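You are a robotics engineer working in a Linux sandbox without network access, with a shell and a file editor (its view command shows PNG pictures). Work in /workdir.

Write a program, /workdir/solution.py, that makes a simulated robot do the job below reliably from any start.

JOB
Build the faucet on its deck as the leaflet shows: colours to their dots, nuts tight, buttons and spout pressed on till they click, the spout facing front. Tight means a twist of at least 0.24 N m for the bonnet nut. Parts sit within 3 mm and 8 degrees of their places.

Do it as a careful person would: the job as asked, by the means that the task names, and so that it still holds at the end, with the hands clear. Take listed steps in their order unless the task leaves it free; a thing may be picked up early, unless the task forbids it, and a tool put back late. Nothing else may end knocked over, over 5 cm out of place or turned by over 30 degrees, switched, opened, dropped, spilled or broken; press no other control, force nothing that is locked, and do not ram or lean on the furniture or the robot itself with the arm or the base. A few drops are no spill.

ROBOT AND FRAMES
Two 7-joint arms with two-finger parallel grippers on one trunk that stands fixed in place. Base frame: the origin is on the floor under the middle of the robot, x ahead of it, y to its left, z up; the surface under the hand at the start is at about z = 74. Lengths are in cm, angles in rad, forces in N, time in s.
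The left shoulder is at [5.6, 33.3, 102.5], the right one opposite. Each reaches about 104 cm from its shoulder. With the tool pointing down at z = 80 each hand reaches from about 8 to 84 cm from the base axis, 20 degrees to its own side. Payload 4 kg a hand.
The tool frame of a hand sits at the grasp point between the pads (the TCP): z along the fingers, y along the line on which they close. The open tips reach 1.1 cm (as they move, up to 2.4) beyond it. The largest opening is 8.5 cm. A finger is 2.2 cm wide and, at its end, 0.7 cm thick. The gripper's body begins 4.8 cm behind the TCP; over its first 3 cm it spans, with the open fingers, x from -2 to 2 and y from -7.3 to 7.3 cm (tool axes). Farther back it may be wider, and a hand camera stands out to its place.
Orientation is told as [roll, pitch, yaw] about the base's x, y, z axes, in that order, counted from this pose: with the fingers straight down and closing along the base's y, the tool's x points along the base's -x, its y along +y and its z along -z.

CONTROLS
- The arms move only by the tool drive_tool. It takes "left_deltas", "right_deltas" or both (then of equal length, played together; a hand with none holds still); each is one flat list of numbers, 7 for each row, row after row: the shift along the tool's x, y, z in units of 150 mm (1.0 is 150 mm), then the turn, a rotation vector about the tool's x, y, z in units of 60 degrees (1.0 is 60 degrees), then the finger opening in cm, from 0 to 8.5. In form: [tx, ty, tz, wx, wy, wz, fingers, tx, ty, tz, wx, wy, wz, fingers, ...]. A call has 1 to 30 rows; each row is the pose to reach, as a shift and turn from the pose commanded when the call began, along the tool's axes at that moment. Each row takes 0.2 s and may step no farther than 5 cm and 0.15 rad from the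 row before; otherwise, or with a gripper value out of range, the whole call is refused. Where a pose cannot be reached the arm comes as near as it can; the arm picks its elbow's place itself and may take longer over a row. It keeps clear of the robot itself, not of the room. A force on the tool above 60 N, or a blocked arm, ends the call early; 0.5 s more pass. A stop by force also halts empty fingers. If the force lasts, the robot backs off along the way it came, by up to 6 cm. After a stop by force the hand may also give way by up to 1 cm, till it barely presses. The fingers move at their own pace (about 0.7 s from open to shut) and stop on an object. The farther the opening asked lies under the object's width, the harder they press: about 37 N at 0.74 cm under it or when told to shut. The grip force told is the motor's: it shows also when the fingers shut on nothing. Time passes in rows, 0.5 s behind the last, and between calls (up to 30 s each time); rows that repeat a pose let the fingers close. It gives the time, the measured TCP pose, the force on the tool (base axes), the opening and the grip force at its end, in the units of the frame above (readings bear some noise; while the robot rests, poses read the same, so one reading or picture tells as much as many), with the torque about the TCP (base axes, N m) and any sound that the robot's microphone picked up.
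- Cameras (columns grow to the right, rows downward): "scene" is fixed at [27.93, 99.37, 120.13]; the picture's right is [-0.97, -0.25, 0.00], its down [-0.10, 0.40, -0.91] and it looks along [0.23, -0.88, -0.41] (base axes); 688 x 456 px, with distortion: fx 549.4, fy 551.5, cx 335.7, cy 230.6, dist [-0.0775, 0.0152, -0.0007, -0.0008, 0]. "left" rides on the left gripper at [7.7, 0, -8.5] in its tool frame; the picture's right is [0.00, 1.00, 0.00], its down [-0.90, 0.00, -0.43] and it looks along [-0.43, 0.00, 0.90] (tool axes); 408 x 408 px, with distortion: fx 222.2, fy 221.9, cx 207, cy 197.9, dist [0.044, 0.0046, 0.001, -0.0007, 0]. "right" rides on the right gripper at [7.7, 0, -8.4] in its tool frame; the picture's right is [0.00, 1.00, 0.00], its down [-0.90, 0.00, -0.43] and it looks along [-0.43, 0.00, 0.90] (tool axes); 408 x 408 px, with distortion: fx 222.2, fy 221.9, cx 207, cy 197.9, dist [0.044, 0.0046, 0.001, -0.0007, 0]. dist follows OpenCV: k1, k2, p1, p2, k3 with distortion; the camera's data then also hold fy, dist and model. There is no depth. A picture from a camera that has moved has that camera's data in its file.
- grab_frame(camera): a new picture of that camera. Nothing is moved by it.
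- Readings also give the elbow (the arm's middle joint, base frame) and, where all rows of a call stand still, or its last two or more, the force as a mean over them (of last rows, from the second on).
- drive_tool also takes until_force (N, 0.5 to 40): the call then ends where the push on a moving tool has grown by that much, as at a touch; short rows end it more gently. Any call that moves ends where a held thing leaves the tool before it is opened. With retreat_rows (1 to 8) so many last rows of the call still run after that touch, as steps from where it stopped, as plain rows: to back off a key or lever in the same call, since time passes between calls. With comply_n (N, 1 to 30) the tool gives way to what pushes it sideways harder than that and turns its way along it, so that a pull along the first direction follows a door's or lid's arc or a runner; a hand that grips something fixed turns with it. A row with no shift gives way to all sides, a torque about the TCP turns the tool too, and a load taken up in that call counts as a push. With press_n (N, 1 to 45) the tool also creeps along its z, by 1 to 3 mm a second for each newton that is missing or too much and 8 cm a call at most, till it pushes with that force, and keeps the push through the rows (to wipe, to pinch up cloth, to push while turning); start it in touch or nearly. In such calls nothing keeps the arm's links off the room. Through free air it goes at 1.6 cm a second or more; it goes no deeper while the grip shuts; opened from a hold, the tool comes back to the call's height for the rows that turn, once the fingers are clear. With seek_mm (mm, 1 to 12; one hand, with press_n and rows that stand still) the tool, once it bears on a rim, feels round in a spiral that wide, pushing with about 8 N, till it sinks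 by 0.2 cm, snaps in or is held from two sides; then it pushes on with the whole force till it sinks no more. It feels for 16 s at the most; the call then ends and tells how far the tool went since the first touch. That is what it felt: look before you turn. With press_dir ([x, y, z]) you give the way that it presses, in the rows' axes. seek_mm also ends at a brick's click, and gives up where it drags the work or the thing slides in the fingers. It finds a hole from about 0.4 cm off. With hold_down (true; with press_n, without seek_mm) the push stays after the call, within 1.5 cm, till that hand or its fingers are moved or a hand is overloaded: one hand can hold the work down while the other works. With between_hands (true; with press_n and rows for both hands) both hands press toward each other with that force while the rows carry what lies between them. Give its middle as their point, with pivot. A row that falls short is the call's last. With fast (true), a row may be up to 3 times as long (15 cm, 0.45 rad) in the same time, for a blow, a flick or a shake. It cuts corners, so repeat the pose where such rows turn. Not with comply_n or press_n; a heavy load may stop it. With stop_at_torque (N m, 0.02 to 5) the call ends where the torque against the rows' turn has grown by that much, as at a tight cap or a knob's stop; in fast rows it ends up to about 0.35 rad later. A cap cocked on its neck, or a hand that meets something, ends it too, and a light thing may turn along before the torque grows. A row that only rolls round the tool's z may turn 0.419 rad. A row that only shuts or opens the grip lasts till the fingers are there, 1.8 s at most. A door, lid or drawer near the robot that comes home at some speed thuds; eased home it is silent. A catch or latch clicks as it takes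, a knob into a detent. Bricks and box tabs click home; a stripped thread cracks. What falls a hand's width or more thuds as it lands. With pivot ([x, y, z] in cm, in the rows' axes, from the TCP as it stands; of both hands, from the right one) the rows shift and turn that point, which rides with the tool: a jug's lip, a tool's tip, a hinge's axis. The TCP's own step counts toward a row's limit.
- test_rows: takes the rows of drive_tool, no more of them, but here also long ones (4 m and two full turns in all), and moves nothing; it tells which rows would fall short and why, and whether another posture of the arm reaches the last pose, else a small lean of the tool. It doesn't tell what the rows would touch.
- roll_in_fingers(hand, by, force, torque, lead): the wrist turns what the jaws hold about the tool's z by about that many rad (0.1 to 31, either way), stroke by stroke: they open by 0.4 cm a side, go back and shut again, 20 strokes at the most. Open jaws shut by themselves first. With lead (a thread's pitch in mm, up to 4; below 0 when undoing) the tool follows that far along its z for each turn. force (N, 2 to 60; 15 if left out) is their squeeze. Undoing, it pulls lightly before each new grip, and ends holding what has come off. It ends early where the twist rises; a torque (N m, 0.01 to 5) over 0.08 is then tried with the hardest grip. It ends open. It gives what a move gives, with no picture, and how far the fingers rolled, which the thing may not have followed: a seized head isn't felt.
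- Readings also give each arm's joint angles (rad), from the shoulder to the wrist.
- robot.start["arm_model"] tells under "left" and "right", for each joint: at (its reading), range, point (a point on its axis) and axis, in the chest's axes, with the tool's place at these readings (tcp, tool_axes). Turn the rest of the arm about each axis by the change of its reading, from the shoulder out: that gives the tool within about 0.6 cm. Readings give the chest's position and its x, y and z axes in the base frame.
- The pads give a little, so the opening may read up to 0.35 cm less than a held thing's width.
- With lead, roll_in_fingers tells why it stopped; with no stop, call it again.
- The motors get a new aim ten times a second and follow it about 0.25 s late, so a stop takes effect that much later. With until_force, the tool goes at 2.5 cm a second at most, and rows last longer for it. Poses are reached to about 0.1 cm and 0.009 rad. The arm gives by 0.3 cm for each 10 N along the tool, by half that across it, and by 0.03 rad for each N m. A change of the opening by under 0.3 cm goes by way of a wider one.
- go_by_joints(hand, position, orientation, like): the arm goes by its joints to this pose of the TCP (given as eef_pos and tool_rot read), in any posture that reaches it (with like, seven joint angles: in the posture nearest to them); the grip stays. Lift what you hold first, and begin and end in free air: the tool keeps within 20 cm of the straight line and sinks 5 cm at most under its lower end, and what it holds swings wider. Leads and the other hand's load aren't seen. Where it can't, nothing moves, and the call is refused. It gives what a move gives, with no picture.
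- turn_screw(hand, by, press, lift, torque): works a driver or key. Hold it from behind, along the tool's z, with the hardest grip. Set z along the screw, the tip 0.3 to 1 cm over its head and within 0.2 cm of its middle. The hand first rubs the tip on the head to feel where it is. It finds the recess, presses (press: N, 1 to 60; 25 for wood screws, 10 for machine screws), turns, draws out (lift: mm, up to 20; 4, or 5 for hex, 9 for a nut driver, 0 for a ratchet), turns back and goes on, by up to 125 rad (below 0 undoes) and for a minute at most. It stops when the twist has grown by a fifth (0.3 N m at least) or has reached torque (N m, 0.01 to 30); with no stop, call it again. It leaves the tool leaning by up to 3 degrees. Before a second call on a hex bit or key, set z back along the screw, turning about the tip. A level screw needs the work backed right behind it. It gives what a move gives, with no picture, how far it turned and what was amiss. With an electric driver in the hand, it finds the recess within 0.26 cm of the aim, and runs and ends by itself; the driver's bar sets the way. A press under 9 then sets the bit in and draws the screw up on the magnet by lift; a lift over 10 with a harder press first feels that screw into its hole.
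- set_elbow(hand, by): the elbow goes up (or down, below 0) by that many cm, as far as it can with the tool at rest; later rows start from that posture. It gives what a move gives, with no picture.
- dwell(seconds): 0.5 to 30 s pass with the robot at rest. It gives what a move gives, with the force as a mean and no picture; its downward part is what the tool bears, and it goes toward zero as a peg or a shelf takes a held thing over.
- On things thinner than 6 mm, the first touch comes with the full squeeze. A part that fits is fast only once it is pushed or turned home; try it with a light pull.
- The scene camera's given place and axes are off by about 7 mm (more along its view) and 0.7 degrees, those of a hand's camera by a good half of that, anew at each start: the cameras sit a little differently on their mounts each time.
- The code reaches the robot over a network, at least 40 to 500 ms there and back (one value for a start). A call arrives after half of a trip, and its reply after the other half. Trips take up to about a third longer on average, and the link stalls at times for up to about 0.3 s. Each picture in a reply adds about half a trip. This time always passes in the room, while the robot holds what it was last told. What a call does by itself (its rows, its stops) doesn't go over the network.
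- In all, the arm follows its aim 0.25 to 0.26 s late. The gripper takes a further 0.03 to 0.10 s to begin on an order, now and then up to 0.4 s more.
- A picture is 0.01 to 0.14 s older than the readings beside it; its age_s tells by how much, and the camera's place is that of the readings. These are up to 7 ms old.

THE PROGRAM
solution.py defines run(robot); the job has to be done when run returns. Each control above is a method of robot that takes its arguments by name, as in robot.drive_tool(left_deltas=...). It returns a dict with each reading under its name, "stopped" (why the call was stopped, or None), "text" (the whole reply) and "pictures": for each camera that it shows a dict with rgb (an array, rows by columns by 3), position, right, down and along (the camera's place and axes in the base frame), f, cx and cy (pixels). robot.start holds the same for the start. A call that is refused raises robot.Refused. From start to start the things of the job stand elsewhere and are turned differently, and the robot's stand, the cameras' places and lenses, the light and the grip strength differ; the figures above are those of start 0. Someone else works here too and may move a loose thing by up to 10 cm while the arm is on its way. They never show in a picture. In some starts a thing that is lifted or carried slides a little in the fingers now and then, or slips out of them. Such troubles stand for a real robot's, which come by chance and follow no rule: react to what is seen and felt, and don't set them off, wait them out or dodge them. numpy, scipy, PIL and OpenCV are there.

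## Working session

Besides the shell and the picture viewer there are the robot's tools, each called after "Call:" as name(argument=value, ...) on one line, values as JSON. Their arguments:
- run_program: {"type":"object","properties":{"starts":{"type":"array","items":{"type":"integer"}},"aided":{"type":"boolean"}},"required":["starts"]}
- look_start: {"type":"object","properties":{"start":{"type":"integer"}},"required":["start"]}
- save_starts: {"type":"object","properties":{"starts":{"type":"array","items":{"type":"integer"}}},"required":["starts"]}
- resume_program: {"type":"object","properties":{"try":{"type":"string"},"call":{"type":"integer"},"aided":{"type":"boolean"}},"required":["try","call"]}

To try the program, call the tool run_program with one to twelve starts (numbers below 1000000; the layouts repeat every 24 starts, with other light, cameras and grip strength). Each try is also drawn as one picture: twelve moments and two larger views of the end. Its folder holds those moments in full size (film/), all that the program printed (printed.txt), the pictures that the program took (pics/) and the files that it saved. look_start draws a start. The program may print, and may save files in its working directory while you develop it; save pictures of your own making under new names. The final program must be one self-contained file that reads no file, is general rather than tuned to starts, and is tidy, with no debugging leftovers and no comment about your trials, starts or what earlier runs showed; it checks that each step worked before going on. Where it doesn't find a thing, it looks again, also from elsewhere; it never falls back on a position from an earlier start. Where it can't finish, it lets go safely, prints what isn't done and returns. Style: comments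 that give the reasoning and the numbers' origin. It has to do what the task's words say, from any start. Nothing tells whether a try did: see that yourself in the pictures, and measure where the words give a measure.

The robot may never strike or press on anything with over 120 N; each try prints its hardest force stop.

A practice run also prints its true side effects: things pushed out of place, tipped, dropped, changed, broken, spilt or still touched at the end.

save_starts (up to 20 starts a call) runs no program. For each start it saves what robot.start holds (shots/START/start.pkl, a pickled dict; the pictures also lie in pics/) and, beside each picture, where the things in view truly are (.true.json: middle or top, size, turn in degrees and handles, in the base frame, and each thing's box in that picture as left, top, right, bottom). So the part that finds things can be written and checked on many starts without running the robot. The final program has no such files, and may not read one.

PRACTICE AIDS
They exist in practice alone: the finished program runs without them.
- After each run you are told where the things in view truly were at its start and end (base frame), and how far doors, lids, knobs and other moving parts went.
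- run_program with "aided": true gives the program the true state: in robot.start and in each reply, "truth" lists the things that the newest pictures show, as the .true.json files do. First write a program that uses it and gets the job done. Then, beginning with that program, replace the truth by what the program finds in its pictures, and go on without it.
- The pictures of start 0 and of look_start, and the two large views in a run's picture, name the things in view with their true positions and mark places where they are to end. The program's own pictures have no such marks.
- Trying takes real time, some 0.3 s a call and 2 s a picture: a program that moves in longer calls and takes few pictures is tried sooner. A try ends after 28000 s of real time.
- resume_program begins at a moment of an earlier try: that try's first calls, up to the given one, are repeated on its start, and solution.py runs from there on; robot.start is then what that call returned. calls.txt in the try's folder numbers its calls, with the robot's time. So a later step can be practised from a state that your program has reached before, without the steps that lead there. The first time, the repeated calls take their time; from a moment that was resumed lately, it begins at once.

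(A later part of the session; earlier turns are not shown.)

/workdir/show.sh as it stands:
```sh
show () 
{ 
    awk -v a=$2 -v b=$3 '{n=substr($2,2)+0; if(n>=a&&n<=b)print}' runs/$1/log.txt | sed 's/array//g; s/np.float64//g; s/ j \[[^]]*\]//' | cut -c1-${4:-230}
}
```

```bash
cd /workdir && cat wrapper_exp.py | head -60; . ./show.sh; show 015_start32 60 135 200
```

```text
import sys,os
sys.path.insert(0,'/workdir')
import cv2; cv2.setNumThreads(1)
import dev, faucet as F, numpy as np
from faucet import *
from dev import log
def nut(robot):
    j=F.Job(robot); j.explore(); steps=leaflet_steps(j.deck.sides); mode=[0]
    def tighten(nut,step):
        room=j.room(site=step.site)
        cost,pose,arm=min(((*best_grip(a,nut,0.0,room,ROOM_TO_GRIP),a) for a in j.arms),key=lambda o:o[0])
        j.engage(arm); arm.travel(pose,j.room(),opening=NUT.width+ROOM_TO_GRIP); arm.lower(pose.pos[2],4,0.5); arm.settle(pose)
        def yaw(look=True):
            if look: dev.State.truth=None; arm.look()
            r=[t['yaw'] for t in dev.State.truth or [] if 'nut' in t['name'] and apart(t['centre'],nut.pos)<2]
            return r[0] if r else np.nan
        y0=yaw(); X=lambda look=True:(y0-yaw(look)+180)%360-180
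        def turn_(rows,**o):
            try: return arm.drive([replace(arm.aim,bearing=arm.aim.bearing-r) for r in rows],**o)
            except Trouble as e: log('!trouble',e)
        log('!before',y0)
        for by,force in ((14.5,15),(3,15)):
            stop=arm.call("roll_in_fingers",hand=arm.hand,by=by,lead=NUT_PITCH,force=force); arm.aim,arm.opening=arm.pose(),arm.read("width")
            log('!roll',force,stop,arm.reply['fingers rolled'],X())
        home=replace(pose,bearing=pose.bearing+1.2,pos=pose.pos-0.38*UP)
        arm.move(home); arm.settle(home); x=X(); x=-80 if np.isnan(x) else x
        arm.set_jaws(0); g=arm.read('gripper_force'); b0=arm.pose().bearing
        turn_(np.linspace(0,np.radians(-x-10),14)[1:])
        for k in range(36):
            turn_([0.0125,0.025])
            log('!step',round(np.degrees(b0-arm.pose().bearing)+x,1),X(k%4==0),arm.read('torque')[2],arm.read('width'),arm.read('gripper_force'))
        if g<27:
            for name,rows,o in (('slow',np.arange(1,31)*0.03,{}),('mid',np.arange(1,17)*0.13,{}),('mid',np.arange(1,17)*0.13,{}),('quick',np.arange(1,7)*0.4,{}),('quick',np.arange(1,7)*0.4,{}),('quick',np.arange(1,7)*0.4,{}),('fast',np.arange(1,4)*0.8,{'fast':True}),('fast',np.arange(1,4)*0.8,{'fast':True})):
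                arm.set_jaws(5.5); arm.move(home); arm.settle(home); arm.set_jaws(0)
                turn_(rows,**o); T=arm.read('torque')[2]; arm.set_jaws(5.5); log('!slip',name,T,X(),arm.heard)
        arm.set_jaws(5.5)
        arm.move(arm.aim.shifted(8*UP),step=2.0)
    j.tighten=tighten
    for k in (3,4,8,9): j.mount(steps[k])
def run(robot): dev.run(robot,nut)
 141.8 #61   . drive r 8  [53.01, -9.57, 89.9] [0.002, 0.005, 3.14] F [-0.8, -0.2, 0.3] w 0.0 18.7  
 146.0 #63   . drive r 17  [58.71, -13.81, 89.33] [0.002, 0.253, -1.571] F [0.4, 0.2, 0.4] w 0.0 18.9  
 151.8 #65   . drive r 25  [55.87, 1.46, 89.41] [0.002, 0.103, 2.044] F [0.2, -0.2, 0.8] w 0.0 19.1  
 151.8 #66 calibration 0.07689287627160013 Deck(pos=([58.58, -6.37, 77.4 ]), yaw=(-0.01061390858833787), sides={'red': 1, 'blue': -1}) [([-0.11,  0.22,  0.02, -0.01,  0.  ,  0.  ]), ([-0.24, -0.37,  0
 151.8 #66 stock bonnet nut 0.73 [65.66 25.07 74.  ] 0.0
 151.8 #66 stock swivel bush 0.72 [ 42.74 -20.39  74.  ] 0.0
 151.8 #66 stock bonnet nut 0.71 [70.36 15.47 74.  ] 0.0
 151.8 #66 stock red index button 0.61 [57.27 33.75 74.  ] 0.0
 151.8 #66 stock gasket 0.58 [72.01 -2.76 75.4 ] 0.0
 151.8 #66 stock blue index button 0.58 [62.09 19.33 74.  ] 0.0
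 151.8 #66 stock gasket 0.57 [ 72.52 -11.57  75.4 ] 0.0
 151.8 #66 stock gasket 0.54 [ 73.05 -20.32  75.4 ] 0.0
 151.8 #66 stock side sprayer 0.49 [ 79.87 -41.21  74.  ] 0.0
 151.8 #66 stock red cartridge 0.49 [72.9   8.24 74.  ] 0.0
 151.8 #66 stock sprayer collar 0.45 [ 83.64 -49.96  74.  ] 0.0
 151.8 #66 stock cross handle 0.45 [ 57.08 -61.32  74.  ] 0.41
 151.8 #66 stock cross handle 0.45 [ 66.31 -39.88  74.  ] -0.05
 151.8 #66 stock valve cover 0.44 [77.53 40.39 74.  ] 0.0
 151.8 #66 stock valve cover 0.43 [79.34 17.87 74.  ] 0.0
 151.8 #66 stock blue cartridge 0.41 [40.39 11.23 74.  ] 0.0
 151.8 #66 stock spout flange 0.39 [40.17 -9.15 74.  ] 0.0
 151.8 #66   rejected blue index button 0.28 [40.48 11.28 74.  ]
 151.8 #66   rejected red index button 0.25 [72.83  8.32 74.  ]
 151.8 #66   rejected bonnet nut 0.15 [55.47 17.4  74.  ]
 151.8 #66 missing []
 151.8 #66 leaflet (([77.61, -8.33, 74.  ]), (0.0)) fixtures [(([ 52.6, -45.2]), ([ 57.6, -31.8]), 76.4), (([ 59. , -54.8]), ([ 69.8, -47.8]), 76.4), (([52.6, 15.4]), ([57.2, 27.8]), 76.4), (([ 69. , 
 151.8 #66 plan gasket at the left valve [ 73.05 -20.32  75.4 ] ('right', (1.05), Pose(pos=([ 72.89, -20.35,  77.32]), bearing=(0.1898391227434065), tilt=0.12), (0.87))
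 165.2 #67   . drive r 16  [71.93, -20.52, 88.11] [0.001, 0.115, -2.955] F [0.6, 0.1, 0.5] w 8.53 0.0  
 165.2 #68 sight gasket 2.5 0.51 [-0.02 -0.01  0.  ] 0.0
 167.2 #69   . drive r 6  [72.83, -20.33, 78.82] [0.002, 0.117, -2.948] F [0.6, 0.5, -0.2] w 7.44 0.1  
 168.8 #70   . drive r 5 {'until_force': 4} [72.86, -20.33, 77.3] [0.002, 0.117, -2.948] F [-0.8, -0.9, 0.4] w 7.44 0.0  
 170.6 #71   . drive r 4  [72.86, -20.33, 77.33] [0.003, 0.117, -2.948] F [1.1, -1.0, 0.0] w 5.17 25.8  
 170.6 #71 grip gasket 5.17 25.8 [-0.01  0.02  0.01] 0.19 0.12
 170.6 #72 held gripped gasket across -0.04 q 0.39 true [(([-0.01, -0.01, -0.1 ]), 4, -87.0)]
 172.5 #73   . drive r 5  [72.84, -20.32, 78.84] [0.002, 0.117, -2.948] F [0.4, 0.9, 0.2] w 5.17 26.0  
 176.3 #74   . drive r 16  [58.56, 3.67, 84.28] [0.002, 0.12, -2.269] F [0.5, -1.0, 0.4] w 5.17 25.7  
 177.5 #75   . drive r 3  [58.57, 3.72, 82.95] [0.002, 0.118, -2.269] F [-0.2, 0.0, -0.2] w 5.17 26.6  
 177.5 #76 held above gasket across 0.04 q 0.59 true [(([-0.08, -0.03, -0.09]), 4, -48.0)]
 181.2 #77   . drive r 17 {'until_force': 4} [58.61, 3.72, 79.61] [0.002, 0.118, -2.269] F [0.6, -0.1, 0.7] w 5.17 25.6 stopped in row 14 (right hand): the force on the tool changed by as much as was 
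 181.2 #77 insert gasket at the left valve True 0.28 [0.03 0.02] 
 182.2 #78   . drive r 2  [58.62, 3.73, 79.61] [0.002, 0.118, -2.269] F [-0.2, 0.0, 0.6] w 5.17 26.2  
 183.8 #79   . drive r 4  [58.62, 3.73, 79.61] [0.002, 0.118, -2.269] F [-0.2, 0.0, 0.5] w 6.84 0.0  
 185.4 #80   . drive r 5  [58.6, 3.77, 85.61] [0.002, 0.118, -2.269] F [0.1, 0.5, 0.1] w 6.84 0.0  
 185.4 #81 after gasket dz -0.47 q 0.61 [0.1  0.11] q 0.62 true [(([ 0.01, -0.03, -0.  ]), 0, -49.0)]
 185.4 #81 plan gasket at the middle post [ 72.52 -11.57  75.4 ] ('right', (0.99), Pose(pos=([ 72.36, -11.62,  77.32]), bearing=(0.31365088143122705), tilt=0.12), (0.47))
 189.1 #82   . drive r 13  [71.46, -11.92, 88.06] [0.0, 0.118, -2.827] F [0.7, 0.1, 0.0] w 8.51 0.0  
 189.1 #83 sight gasket 2.5 0.55 [0.06 0.01 0.  ] 0.0
 191.1 #84   . drive r 6  [72.39, -11.68, 78.8] [0.0, 0.118, -2.827] F [-0.9, 1.1, -1.0] w 7.45 0.0  
 192.8 #85   . drive r 5 {'until_force': 4} [72.42, -11.65, 77.33] [0.0, 0.118, -2.827] F [0.2, 0.8, -1.4] w 7.45 0.2  
 194.6 #86   . drive r 4  [72.43, -11.65, 77.34] [0.0, 0.118, -2.827] F [-0.1, 0.0, 0.7] w 5.02 26.4  
 194.6 #86 grip gasket 5.02 26.4 [ 0.01 -0.04  0.02] 0.31 0.12
 194.6 #87 held gripped gasket across -0.05 q 0.44 true [(([-0.08, -0.03, -0.11]), 2, -87.0)]
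 196.3 #88   . drive r 5  [72.43, -11.61, 78.84] [0.0, 0.118, -2.827] F [0.0, -0.5, 0.7] w 5.02 26.3  
 199.2 #89   . drive r 11  [58.47, -6.45, 87.33] [0.002, 0.119, -2.674] F [0.6, 0.5, -0.2] w 5.02 25.6  
 200.4 #90   . drive r 3  [58.41, -6.38, 86.0] [0.002, 0.119, -2.674] F [0.1, -0.1, 0.1] w 5.02 25.6  
 200.4 #91 held above gasket across -0.08 q 0.61 true [(([-0.09,  0.05, -0.15]), 2, -78.0)]
 206.0 #92   . drive r 27 {'until_force': 4} [58.42, -6.47, 79.62] [0.002, 0.119, -2.674] F [1.1, 0.1, 0.9] w 5.02 25.9 stopped in row 24 (right hand): the force on the tool changed by as much as was 
 206.0 #92 insert gasket at the middle post True 0.28 [-0.01 -0.03] 
 207.0 #93   . drive r 2  [58.43, -6.46, 79.62] [0.002, 0.119, -2.674] F [-0.6, -0.5, 0.4] w 5.02 25.7  
 208.7 #94   . drive r 4  [58.43, -6.46, 79.62] [0.002, 0.119, -2.674] F [-0.1, 0.4, -0.1] w 6.83 0.1  
 210.2 #95   . drive r 5  [58.36, -6.46, 85.68] [0.002, 0.119, -2.674] F [0.3, 0.2, 0.4] w 6.83 0.1  
 210.2 #96 after gasket dz -0.12 q 0.65 [ 0.01 -0.01] q 0.65 true [(([-0.08, -0.03, -0.  ]), 0, -78.0)]
 210.2 #96 plan gasket at the right valve [72.01 -2.76 75.4 ] ('right', (1.28), Pose(pos=([71.86, -2.83, 77.32]), bearing=(0.4307604381532954), tilt=0.12), (0.57))
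 213.2 #97   . drive r 10  [71.03, -3.15, 88.09] [0.005, 0.12, -2.705] F [0.3, 0.6, 0.6] w 8.53 0.1  
 213.2 #98 sight gasket 2.5 0.56 [ 0.05 -0.03  0.  ] 0.0
 215.3 #99   . drive r 6  [71.84, -2.87, 78.73] [0.002, 0.118, -2.711] F [0.1, 0.6, 0.0] w 7.44 0.0  
 216.9 #100   . drive r 5 {'until_force': 4} [71.86, -2.85, 77.32] [0.002, 0.118, -2.711] F [-0.5, 0.1, 0.4] w 7.44 0.0  
 218.7 #101   . drive r 4  [71.86, -2.85, 77.35] [0.003, 0.118, -2.711] F [-0.2, -0.8, 0.6] w 5.13 25.9  
 218.7 #101 grip gasket 5.13 25.9 [-0.05  0.    0.03] 0.43 0.12
 218.7 #102 held gripped gasket across -0.09 q 0.37 true [(([-0.13, -0.03, -0.12]), 3, -86.0)]
 220.4 #103   . drive r 5  [71.88, -2.84, 78.85] [0.002, 0.118, -2.711] F [-0.4, -0.7, 0.3] w 5.13 25.6  
 223.7 #104   . drive r 13  [58.26, -16.67, 84.38] [0.0, 0.119, -2.576] F [0.5, 0.9, 0.1] w 5.13 26.2  
 224.9 #105   . drive r 3  [58.29, -16.63, 83.02] [0.0, 0.119, -2.576] F [0.0, -0.4, 0.5] w 5.13 25.8  
 224.9 #106 held above gasket across -0.00 q 0.55 true [(([-0.08,  0.03, -0.14]), 3, -79.0)]
 226.6 #107   . drive r 17 {'until_force': 4} [58.39, -16.57, 82.22] [0.0, 0.12, -2.576] F [0.9, 0.0, -0.5] w 5.13 25.7 stopped in row 5 (right hand): the force on the tool changed by as much as was a
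 226.6 #107 insert gasket at the right valve True 2.87 [0.09 0.11] 
 229.6 #108   . drive r 14 {'until_force': 7} [58.34, -16.61, 79.58] [0.0, 0.12, -2.576] F [1.4, -0.5, -0.3] w 5.13 25.7 stopped in row 12 (right hand): the force on the tool changed by as much as was
 229.6 #108 insert gasket at the right valve True 0.23 [0.04 0.07] 
 230.6 #109   . drive r 2  [58.34, -16.61, 79.58] [0.0, 0.119, -2.576] F [-0.4, -0.1, 0.1] w 5.13 26.2  
 232.2 #110   . drive r 4  [58.34, -16.61, 79.59] [0.0, 0.119, -2.576] F [-1.1, 0.4, 0.2] w 6.84 0.0  
 233.8 #111   . drive r 5  [58.38, -16.65, 85.61] [0.0, 0.119, -2.576] F [0.0, 0.1, 0.5] w 6.84 0.0  
 233.8 #112 after gasket dz -0.28 q 0.56 [0.   0.13] q 0.61 true [(([-0.08,  0.07, -0.  ]), 0, -78.0)]
 233.8 #112 plan red cartridge at the left valve [72.9   8.24 74.  ] ('left', (1.22), Pose(pos=([72.7 ,  8.32, 81.15]), bearing=(-0.35662746275996465), tilt=0.12), (-0.51))
 239.2 #113   . drive r 22  [42.07, -51.98, 100.16] [0.002, 0.005, -3.137] F [0.0, 0.3, 0.5] w 6.84 0.0  
 246.1 #114   . drive l 27  [71.76, 8.72, 89.34] [0.005, 0.12, 2.784] F [-0.6, -0.1, 0.0] w 4.76 0.2  
 246.1 #115 sight red cartridge 2.5 0.47 [ 0.06 -0.02  0.  ] 0.0
 247.8 #116   . drive l 5  [72.85, 8.28, 84.49] [0.005, 0.12, 2.784] F [0.4, 0.7, -0.2] w 2.96 0.0  
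 250.3 #117   . drive l 9 {'until_force': 4} [72.73, 8.29, 81.18] [0.005, 0.12, 2.784] F [0.2, 0.6, -0.5] w 2.96 0.0  
 252.1 #118   . drive l 4  [72.73, 8.29, 81.2] [0.005, 0.122, 2.782] F [0.6, -0.3, 0.0] w 0.88 25.8  
 252.1 #118 grip red cartridge 0.88 25.8 [-0.02 -0.    0.05] -0.36 0.12
 252.1 #119 held gripped red cartridge across -0.03 q 0.48 true [(([-0.03, -0.01, -0.05]), 0, -60.0)]
 255.1 #120   . drive l 11  [58.44, 3.94, 89.33] [0.0, 0.12, 2.637] F [0.0, 0.4, -0.2] w 0.88 25.8  
 256.3 #121   . drive l 3  [58.42, 3.95, 88.39] [0.0, 0.12, 2.637] F [-0.7, -0.6, 0.3] w 0.88 26.0  
 257.5 #122   . drive l 3  [58.51, 3.91, 88.26] [0.0, 0.12, 2.637] F [-0.4, -0.3, 0.0] w 0.88 25.6  
 257.5 #123 held above red cartridge across 0.59 q 0.46 true [(([-0.01, -0.01,  0.01]), 0, -68.0)]
 260.7 #124   . drive l 14 {'until_force': 4} [58.54, 3.83, 85.49] [-0.002, 0.12, 2.637] F [0.2, -0.3, -0.2] w 0.88 26.0 stopped in row 12 (left hand): the force on the tool changed by as much as was 
 260.7 #124 insert red cartridge at the left valve True 0.04 [ 0.04 -0.09] 
 261.7 #125   . drive l 2  [58.54, 3.83, 85.49] [0.0, 0.12, 2.637] F [-0.2, 0.1, 0.3] w 0.88 26.2  
 263.3 #126   . drive l 4  [58.54, 3.83, 85.49] [0.0, 0.12, 2.637] F [0.4, -0.1, -0.4] w 2.41 0.1  
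 264.9 #127   . drive l 5  [58.46, 3.96, 91.45] [0.0, 0.12, 2.637] F [0.1, -0.1, 0.0] w 2.41 0.0  
 264.9 #128 after red cartridge dz 0.06 q 0.47 [-0.01 -0.08] q 0.50 true [(([ 0.01, -0.03,  0.  ]), 0, -68.0)]
 264.9 #128 plan bonnet nut at the left valve [70.36 15.47 74.  ] ('left', (0.7), Pose(pos=([70.36, 15.47, 76.6 ]), bearing=(-0.2688936593684056), tilt=0.0), (-0.51))
 268.9 #129   . drive l 12  [70.36, 15.54, 88.36] [0.0, 0.0, 2.869] F [-0.7, -0.1, -0.3] w 7.61 0.1  
 268.9 #130 sight bonnet nut 2.5 0.72 [-0.   -0.02  0.  ] 0.0
 271.0 #131   . drive l 6  [70.45, 15.44, 78.38] [0.004, 0.002, 2.871] F [-0.4, 0.0, 0.0] w 5.7 0.1  
 272.8 #132   . drive l 6 {'until_force': 4} [70.4, 15.44, 76.59] [0.004, 0.002, 2.871] F [0.6, -0.5, 0.0] w 5.7 0.0  
 274.6 #133   . drive l 4  [70.4, 15.44, 76.58] [0.004, 0.002, 2.871] F [-0.3, -0.4, 0.0] w 3.52 25.8  
 274.6 #133 grip bonnet nut 3.52 25.8 [ 0.04 -0.01 -0.02] -0.27 0.0
 274.6 #134 held gripped bonnet nut across -0.02 q 0.61 true [(([-0.04,  0.05,  0.  ]), 0, 62.0)]
 277.9 #135   . drive l 13  [58.72, 3.84, 89.8] [0.003, 0.007, 2.632] F [0.8, 0.6, -1.3] w 3.52 25.8  
```

```bash
cd /workdir && ls runs/015_start32 | grep -v '^p0' ; ls runs/015_start32/film | head -20; grep -h "roll" runs/015_start3[2345]/log.txt | cut -c1-330 | sed 's/ j \[[^]]*\]//' | head -30
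```

```text
calls.txt
film
film.png
log.txt
pics
printed.txt
room.png
solution.py
00_0s.png
01_26s.png
02_63s.png
03_94s.png
04_133s.png
05_176s.png
06_239s.png
07_360s.png
08_486s.png
09_654s.png
10_850s.png
11_1012s.png
 359.8 #146   . roll_ l 0 {'by': 25, 'lead': 2.0, 'torque': 0.36} [58.73, 3.72, 82.37] [0.006, -0.005, -0.679] F [0.3, 0.5, -0.1] w 5.25 0.1  {'fingers rolled': 15.882, 'strokes': 6}
 359.8 #146 roll 15.882  [ 0.04 -0.11 -0.38] 
 407.2 #147   . roll_ l 0 {'by': 25, 'lead': 2.0, 'torque': 0.36} [58.66, 3.85, 82.38] [-0.007, -0.004, 1.306] F [0.1, 0.3, -0.4] w 5.25 0.1 the twist at the wrist rose to the torque asked for {'fingers rolled': 4.136, 'strokes': 6}
 407.2 #147 roll 20.018 the twist at the wrist rose to the torque asked for [-0.03  0.02 -0.37] 
 654.1 #235   . roll_ r 0 {'by': 25, 'lead': 2.0, 'torque': 0.36} [58.43, -16.63, 82.53] [-0.003, -0.009, 0.126] F [-0.3, 0.0, -0.9] w 5.31 0.0  {'fingers rolled': 15.882, 'strokes': 6}
 654.1 #235 roll 15.882  [-0.05 -0.06 -0.22] 
 690.3 #236   . roll_ r 0 {'by': 25, 'lead': 2.0, 'torque': 0.36} [58.37, -16.59, 82.46] [0.005, 0.009, 3.035] F [-1.0, -0.4, 0.4] w 5.23 0.0 the twist at the wrist rose to the torque asked for {'fingers rolled': 3.142, 'strokes': 4}
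 690.3 #236 roll 19.024 the twist at the wrist rose to the torque asked for [-0.11 -0.02 -0.29] 
 405.6 #157   . roll_ l 0 {'by': 25, 'lead': 2.0, 'torque': 0.36} [57.24, 7.94, 82.47] [0.003, -0.004, -0.635] F [-0.5, -0.4, -0.2] w 5.34 0.1  {'fingers rolled': 15.882, 'strokes': 6}
 405.6 #157 roll 15.882  [ 0.03 -0.05 -0.28] 
 465.3 #158   . roll_ l 0 {'by': 25, 'lead': 2.0, 'torque': 0.36} [57.17, 8.01, 82.38] [-0.007, -0.003, 0.208] F [0.2, 0.7, -0.5] w 5.22 0.1  {'fingers rolled': 5.306, 'strokes': 7}
 465.3 #158 roll 21.188  [-0.04  0.02 -0.37] 
 537.2 #159   . roll_ l 0 {'by': 25, 'lead': 2.0, 'torque': 0.36} [57.17, 7.99, 82.41] [-0.002, 0.009, -2.939] F [-0.9, 0.0, -0.2] w 5.22 0.1  {'fingers rolled': 6.039, 'strokes': 9}
 537.2 #159 roll 27.226999999999997  [-0.04  0.   -0.34] 
 366.6 #150   . roll_ l 0 {'by': 25, 'lead': 2.0, 'torque': 0.36} [58.0, 6.2, 82.38] [0.007, 0.004, -0.653] F [-0.1, -0.1, 0.0] w 5.24 0.0  {'fingers rolled': 15.882, 'strokes': 6}
 366.6 #150 roll 15.882  [ 0.06 -0.04 -0.37] 
 427.0 #151   . roll_ l 0 {'by': 25, 'lead': 2.0, 'torque': 0.36} [58.03, 6.23, 82.4] [0.002, -0.01, 0.78] F [-0.8, -0.8, 0.0] w 5.25 0.1 the twist at the wrist rose to the torque asked for {'fingers rolled': 5.62, 'strokes': 8}
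 427.0 #151 roll 21.502 the twist at the wrist rose to the torque asked for [ 0.09 -0.01 -0.35] 
 664.4 #243   . roll_ r 0 {'by': 25, 'lead': 2.0, 'torque': 0.36} [58.48, -14.17, 82.45] [-0.003, -0.003, 0.166] F [-0.1, 0.1, 0.3] w 5.23 0.0  {'fingers rolled': 15.882, 'strokes': 6}
 664.4 #243 roll 15.882  [ 0.08 -0.02 -0.3 ] 
 709.0 #244   . roll_ r 0 {'by': 25, 'lead': 2.0, 'torque': 0.36} [58.49, -14.19, 82.39] [0.004, -0.002, 2.939] F [-0.3, 0.0, -0.6] w 5.23 0.1 the twist at the wrist rose to the torque asked for {'fingers rolled': 3.351, 'strokes': 5}
 709.0 #244 roll 19.233 the twist at the wrist rose to the torque asked for [ 0.09 -0.04 -0.36] 
 381.1 #165   . roll_ l 0 {'by': 25, 'lead': 2.0, 'torque': 0.36} [61.15, 2.9, 82.43] [-0.002, -0.006, -0.505] F [1.0, 0.2, 0.7] w 5.18 0.0  {'fingers rolled': 15.708, 'strokes': 6}
 381.1 #165 roll 15.708  [ 0.07  0.01 -0.32] 
 417.3 #166   . roll_ l 0 {'by': 25, 'lead': 2.0, 'torque': 0.36} [61.12, 2.88, 82.39] [0.0, 0.004, 2.337] F [0.4, 0.1, 0.5] w 5.18 0.1 the twist at the wrist rose to the torque asked for {'fingers rolled': 3.351, 'strokes': 4}
 417.3 #166 roll 19.059 the twist at the wrist rose to the torque asked for [ 0.04 -0.01 -0.36] 
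 655.2 #259   . roll_ r 0 {'by': 25, 'lead': 2.0, 'torque': 0.36} [60.94, -17.49, 82.55] [0.009, 0.009, 0.098] F [0.3, 0.2, -0.7] w 5.21 0.0  {'fingers rolled': 15.882, 'strokes': 6}
 655.2 #259 roll 15.882  [ 0.04  0.02 -0.2 ] 
 682.1 #260   . roll_ r 0 {'by': 25, 'lead': 2.0, 'torque': 0.36} [60.88, -17.57, 82.43] [0.01, -0.002, 1.121] F [-0.5, 0.4, 0.5] w 5.21 0.0 the twist at the wrist rose to the torque asked for {'fingers rolled': 2.496, 'strokes': 3}
 682.1 #260 roll 18.378 the twist at the wrist rose to the torque asked for [-0.02 -0.06 -0.32] 
```

View /workdir/start0/pics/000_scene.png

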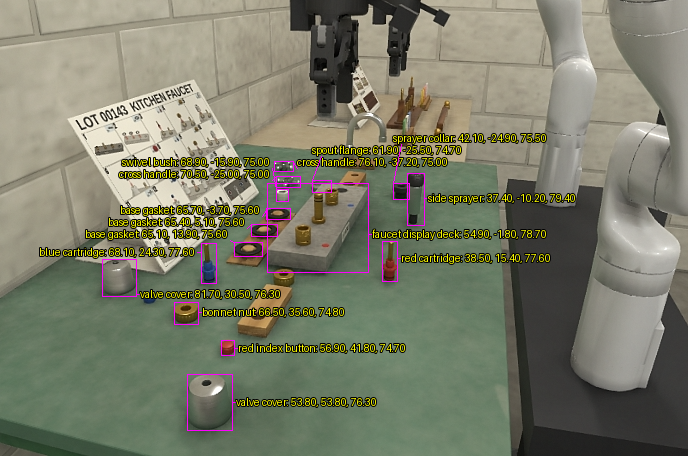

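```bash
cd /workdir && grep -h "grip cross" runs/015_*/log.txt | cut -c1-130; . ./show.sh; show 015_start25 272 281 200; show 015_start36 382 400 250
```

```text
 473.2 #181 grip cross handle 3.35 33.7 [ 0.06 -0.02  0.09] 0.25 0.24
 778.4 #279 grip cross handle 2.18 19.9 [0.16 0.04 0.64] 0.23 0.5
 789.8 #285 grip cross handle 2.23 20.0 [0.1  0.02 0.5 ] 0.22 0.65
 800.8 #291 grip cross handle 2.24 19.5 [0.09 0.01 0.52] 0.23 0.65
 502.1 #175 grip cross handle 3.27 21.6 [-0.03 -0.01 -0.02] -0.22 0.0
 910.3 #304 grip cross handle 2.23 8.8 [0.17 0.03 0.61] 0.5 0.5
 922.1 #310 grip cross handle 2.24 8.7 [ 0.08 -0.    0.63] 0.51 0.5
 934.1 #316 grip cross handle 2.24 8.7 [0.15 0.02 0.62] 0.53 0.5
 562.9 #193 grip cross handle 3.3 30.0 [ 0.   -0.07  0.05] -0.56 0.0
 893.9 #295 grip cross handle 2.19 14.5 [ 0.22 -0.02  0.63] 0.47 0.5
 908.7 #302 grip cross handle 2.18 14.4 [ 0.21 -0.01  0.63] 0.48 0.5
 922.3 #308 grip cross handle 2.23 14.9 [ 0.21 -0.    0.59] 0.47 0.5
 456.0 #169 grip cross handle 3.27 25.8 [0.01 0.07 0.12] -0.84 0.0
 750.2 #261 grip cross handle 3.28 26.0 [ 0.   -0.02  0.12] -1.95 0.0
 475.0 #175 grip cross handle 3.27 24.8 [ 0.02 -0.01  0.03] -0.45 0.0
 768.8 #271 grip cross handle 3.27 25.0 [ 0.03 -0.    0.01] 0.38 0.0
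 462.3 #189 grip cross handle 3.29 32.5 [-0.02 -0.01 -0.01] 0.21 0.0
 742.6 #288 grip cross handle 3.43 32.5 [-0.01 -0.02 -0.03] 0.58 0.36
 448.5 #171 grip cross handle 3.3 27.1 [ 0.02 -0.02 -0.07] 0.38 0.0
 735.4 #268 grip cross handle 2.18 15.3 [ 0.15 -0.06  0.62] 0.87 0.5
 747.7 #275 grip cross handle 2.18 15.9 [0.11 0.04 0.62] 0.87 0.5
 758.9 #281 grip cross handle 2.18 16.0 [0.21 0.07 0.61] 0.87 0.5
 444.7 #170 grip cross handle 3.25 19.8 [-0.02 -0.02  0.1 ] 0.14 0.0
 808.6 #266 grip cross handle 3.27 19.5 [ 0.04 -0.04  0.02] -0.56 0.0
 496.1 #182 grip cross handle 3.27 24.0 [-0.05 -0.01  0.04] 0.38 0.0
 825.7 #274 grip cross handle 3.27 23.8 [ 0.03  0.06 -0.03] -0.19 0.0
 756.0 #272 after valve cover dz -0.19 q 0.40 [0.09 0.02] q 0.44 true [(([-0.07,  0.06, -0.05]), 0, -95.0)]
 756.0 #272 plan cross handle at the right valve [ 91.46 -28.82  74.  ] None
 762.7 #273   . drive l 29  [41.86, 52.18, 99.95] [0.005, 0.005, -3.14] F [-0.8, -0.3, 0.0] w 6.2 0.1  
 768.8 #274   . drive r 26  [86.99, -29.55, 88.72] [-0.002, 0.501, -2.912] F [0.3, 0.1, -0.3] w 7.34 0.0  
 768.8 #275 sight cross handle 2.5 0.5 [0.09 0.06 0.  ] 0.0
 771.0 #276   . drive r 5  [90.83, -28.73, 84.6] [-0.002, 0.503, -2.913] F [-0.3, 0.9, -0.6] w 5.51 0.0  
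 775.3 #277   . drive r 18 {'until_force': 4} [90.83, -28.85, 76.95] [-0.002, 0.501, -2.913] F [0.8, -0.2, 1.5] w 5.51 0.1  
 776.5 #278   . drive r 3  [90.89, -28.89, 76.96] [-0.002, 0.501, -2.913] F [0.2, 0.2, 0.1] w 5.51 0.0  
 778.4 #279   . drive r 4  [91.06, -28.88, 77.51] [0.002, 0.503, -2.911] F [0.0, 0.2, 3.6] w 2.18 19.9  
 778.4 #279 grip cross handle 2.18 19.9 [0.16 0.04 0.64] 0.23 0.5
 780.6 #280   . drive r 4  [91.06, -28.88, 77.51] [0.0, 0.504, -2.911] F [-0.1, 0.5, 0.4] w 5.47 0.1  
 780.6 #280 PRINT cross handle at the right valve: the jaws did not close on the cross handle
 780.6 #280 plan cross handle at the right valve [ 91.55 -28.77  74.  ] None
 783.6 #281   . drive r 11  [86.0, -29.98, 88.67] [0.0, 0.646, -2.911] F [-0.3, 0.2, -0.6] w 7.26 0.0  
 951.9 #382 after spout dz -0.18 q 0.33 [ 0.04 -0.04] q 0.36 true []
 951.9 #382 plan sprayer collar at the sprayer hole [ 58.98 -50.02  74.  ] ('right', (0.81), Pose(pos=([ 58.98, -50.02,  78.18]), bearing=(-1.0892445793969552), tilt=0.0), (0.94))
 957.5 #383   . drive r 23  [59.07, -49.99, 88.29] [0.0, 0.003, 2.054] F [0.1, 0.1, 0.5] w 8.21 0.1  
 957.5 #384 sight sprayer collar 2.5 0.4 [-0.04  0.06  0.  ] 0.0
 959.6 #385   . drive r 6  [58.97, -49.92, 79.71] [0.0, 0.003, 2.054] F [-0.6, 0.3, -0.9] w 6.31 0.0  
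 961.4 #386   . drive r 6 {'until_force': 4} [58.99, -49.93, 78.21] [0.0, 0.003, 2.054] F [0.6, 0.9, 0.4] w 6.31 0.0  
 963.2 #387   . drive r 4  [58.99, -49.94, 78.24] [0.0, 0.003, 2.054] F [0.0, 1.0, -0.2] w 4.19 26.8  
 963.2 #387 grip sprayer collar 4.19 26.8 [0.05 0.02 0.06] -1.09 0.0
 963.2 #388 held gripped sprayer collar across 0.01 q 0.45 true [(([0.06, 0.02, 0.  ]), 0, 122.0)]
 968.1 #389   . drive r 20  [59.93, -25.0, 83.48] [0.002, 0.005, -2.206] F [-0.4, -0.7, -0.3] w 4.19 26.8  
 969.3 #390   . drive r 3  [60.02, -24.97, 82.41] [0.002, 0.005, -2.206] F [0.2, -0.2, -0.6] w 4.19 27.0  
 969.3 #391 held above sprayer collar across 0.16 q 0.36 true [(([ 0.1 ,  0.02, -0.03]), 0, -122.0)]
 971.0 #392   . drive r 13 {'until_force': 4} [60.07, -24.97, 81.65] [0.002, 0.005, -2.206] F [0.8, -0.2, 0.1] w 4.19 26.6 stopped in row 5 (right hand): the force on the tool changed by as much as was asked 
 971.0 #392 insert sprayer collar at the sprayer hole True 1.81 [0.11 0.03] 
 972.3 #393   . drive r 11 {'until_force': 7} [60.05, -24.97, 81.65] [0.002, 0.005, -2.206] F [-0.4, 0.7, 0.4] w 4.19 26.4 stopped in row 3 (right hand): the force on the tool changed by as much as was asked 
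 972.3 #393 insert sprayer collar at the sprayer hole True 1.81 [0.09 0.03] 
 982.3 #394   . drive r 1 {'press_n': 8, 'seek_mm': 4} [59.53, -25.57, 81.0] [-0.005, 0.002, -2.213] F [-0.7, 0.6, -0.7] w 4.15 26.7 stopped in row 1 (right hand): it sank and bears again, or is held from two sides {'the right tool went since the fir
 983.6 #395   . drive r 8 {'until_force': 7} [59.48, -25.74, 80.85] [-0.005, 0.0, -2.215] F [-1.4, -1.1, 1.7] w 4.13 27.2 stopped in row 4 (right hand): the force on the tool changed by as much as was asked 
 983.6 #395 insert sprayer collar at the sprayer hole True 1.01 [-0.52 -0.74] 
 984.9 #396   . drive r 8 {'until_force': 7} [59.47, -25.74, 80.83] [-0.005, 0.0, -2.215] F [-1.3, -2.6, 1.0] w 4.13 26.6 stopped in row 3 (right hand): the force on the tool changed by as much as was asked 
 984.9 #396 insert sprayer collar at the sprayer hole True 0.99 [-0.53 -0.74] 
1002.1 #397   . drive r 1 {'press_n': 8, 'seek_mm': 4} [59.17, -25.8, 80.66] [0.017, 0.002, -2.22] F [-6.9, -11.2, 10.5] w 4.06 26.8  {'the right tool went since the first touch': [-0.29, -0.08, -0.16]}
1003.3 #398   . drive r 7 {'until_force': 7} [59.22, -25.73, 80.74] [0.019, 0.005, -2.218] F [-0.3, 0.9, 1.4] w 4.06 26.6 stopped in row 3 (right hand): the force on the tool changed by as much as was asked 
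1003.3 #398 insert sprayer collar at the sprayer hole True 0.9 [-0.68 -0.77] 
1003.3 #398 PRINT sprayer collar at the sprayer hole: the sprayer collar did not go on
1004.9 #399   . drive r 5  [59.19, -25.82, 83.54] [0.019, 0.002, -2.22] F [-0.5, 0.6, -0.4] w 4.06 26.6  
1007.5 #400   . drive r 10  [51.11, -32.98, 79.98] [0.019, 0.002, -2.22] F [0.0, -0.6, -0.1] w 4.06 26.9  
```

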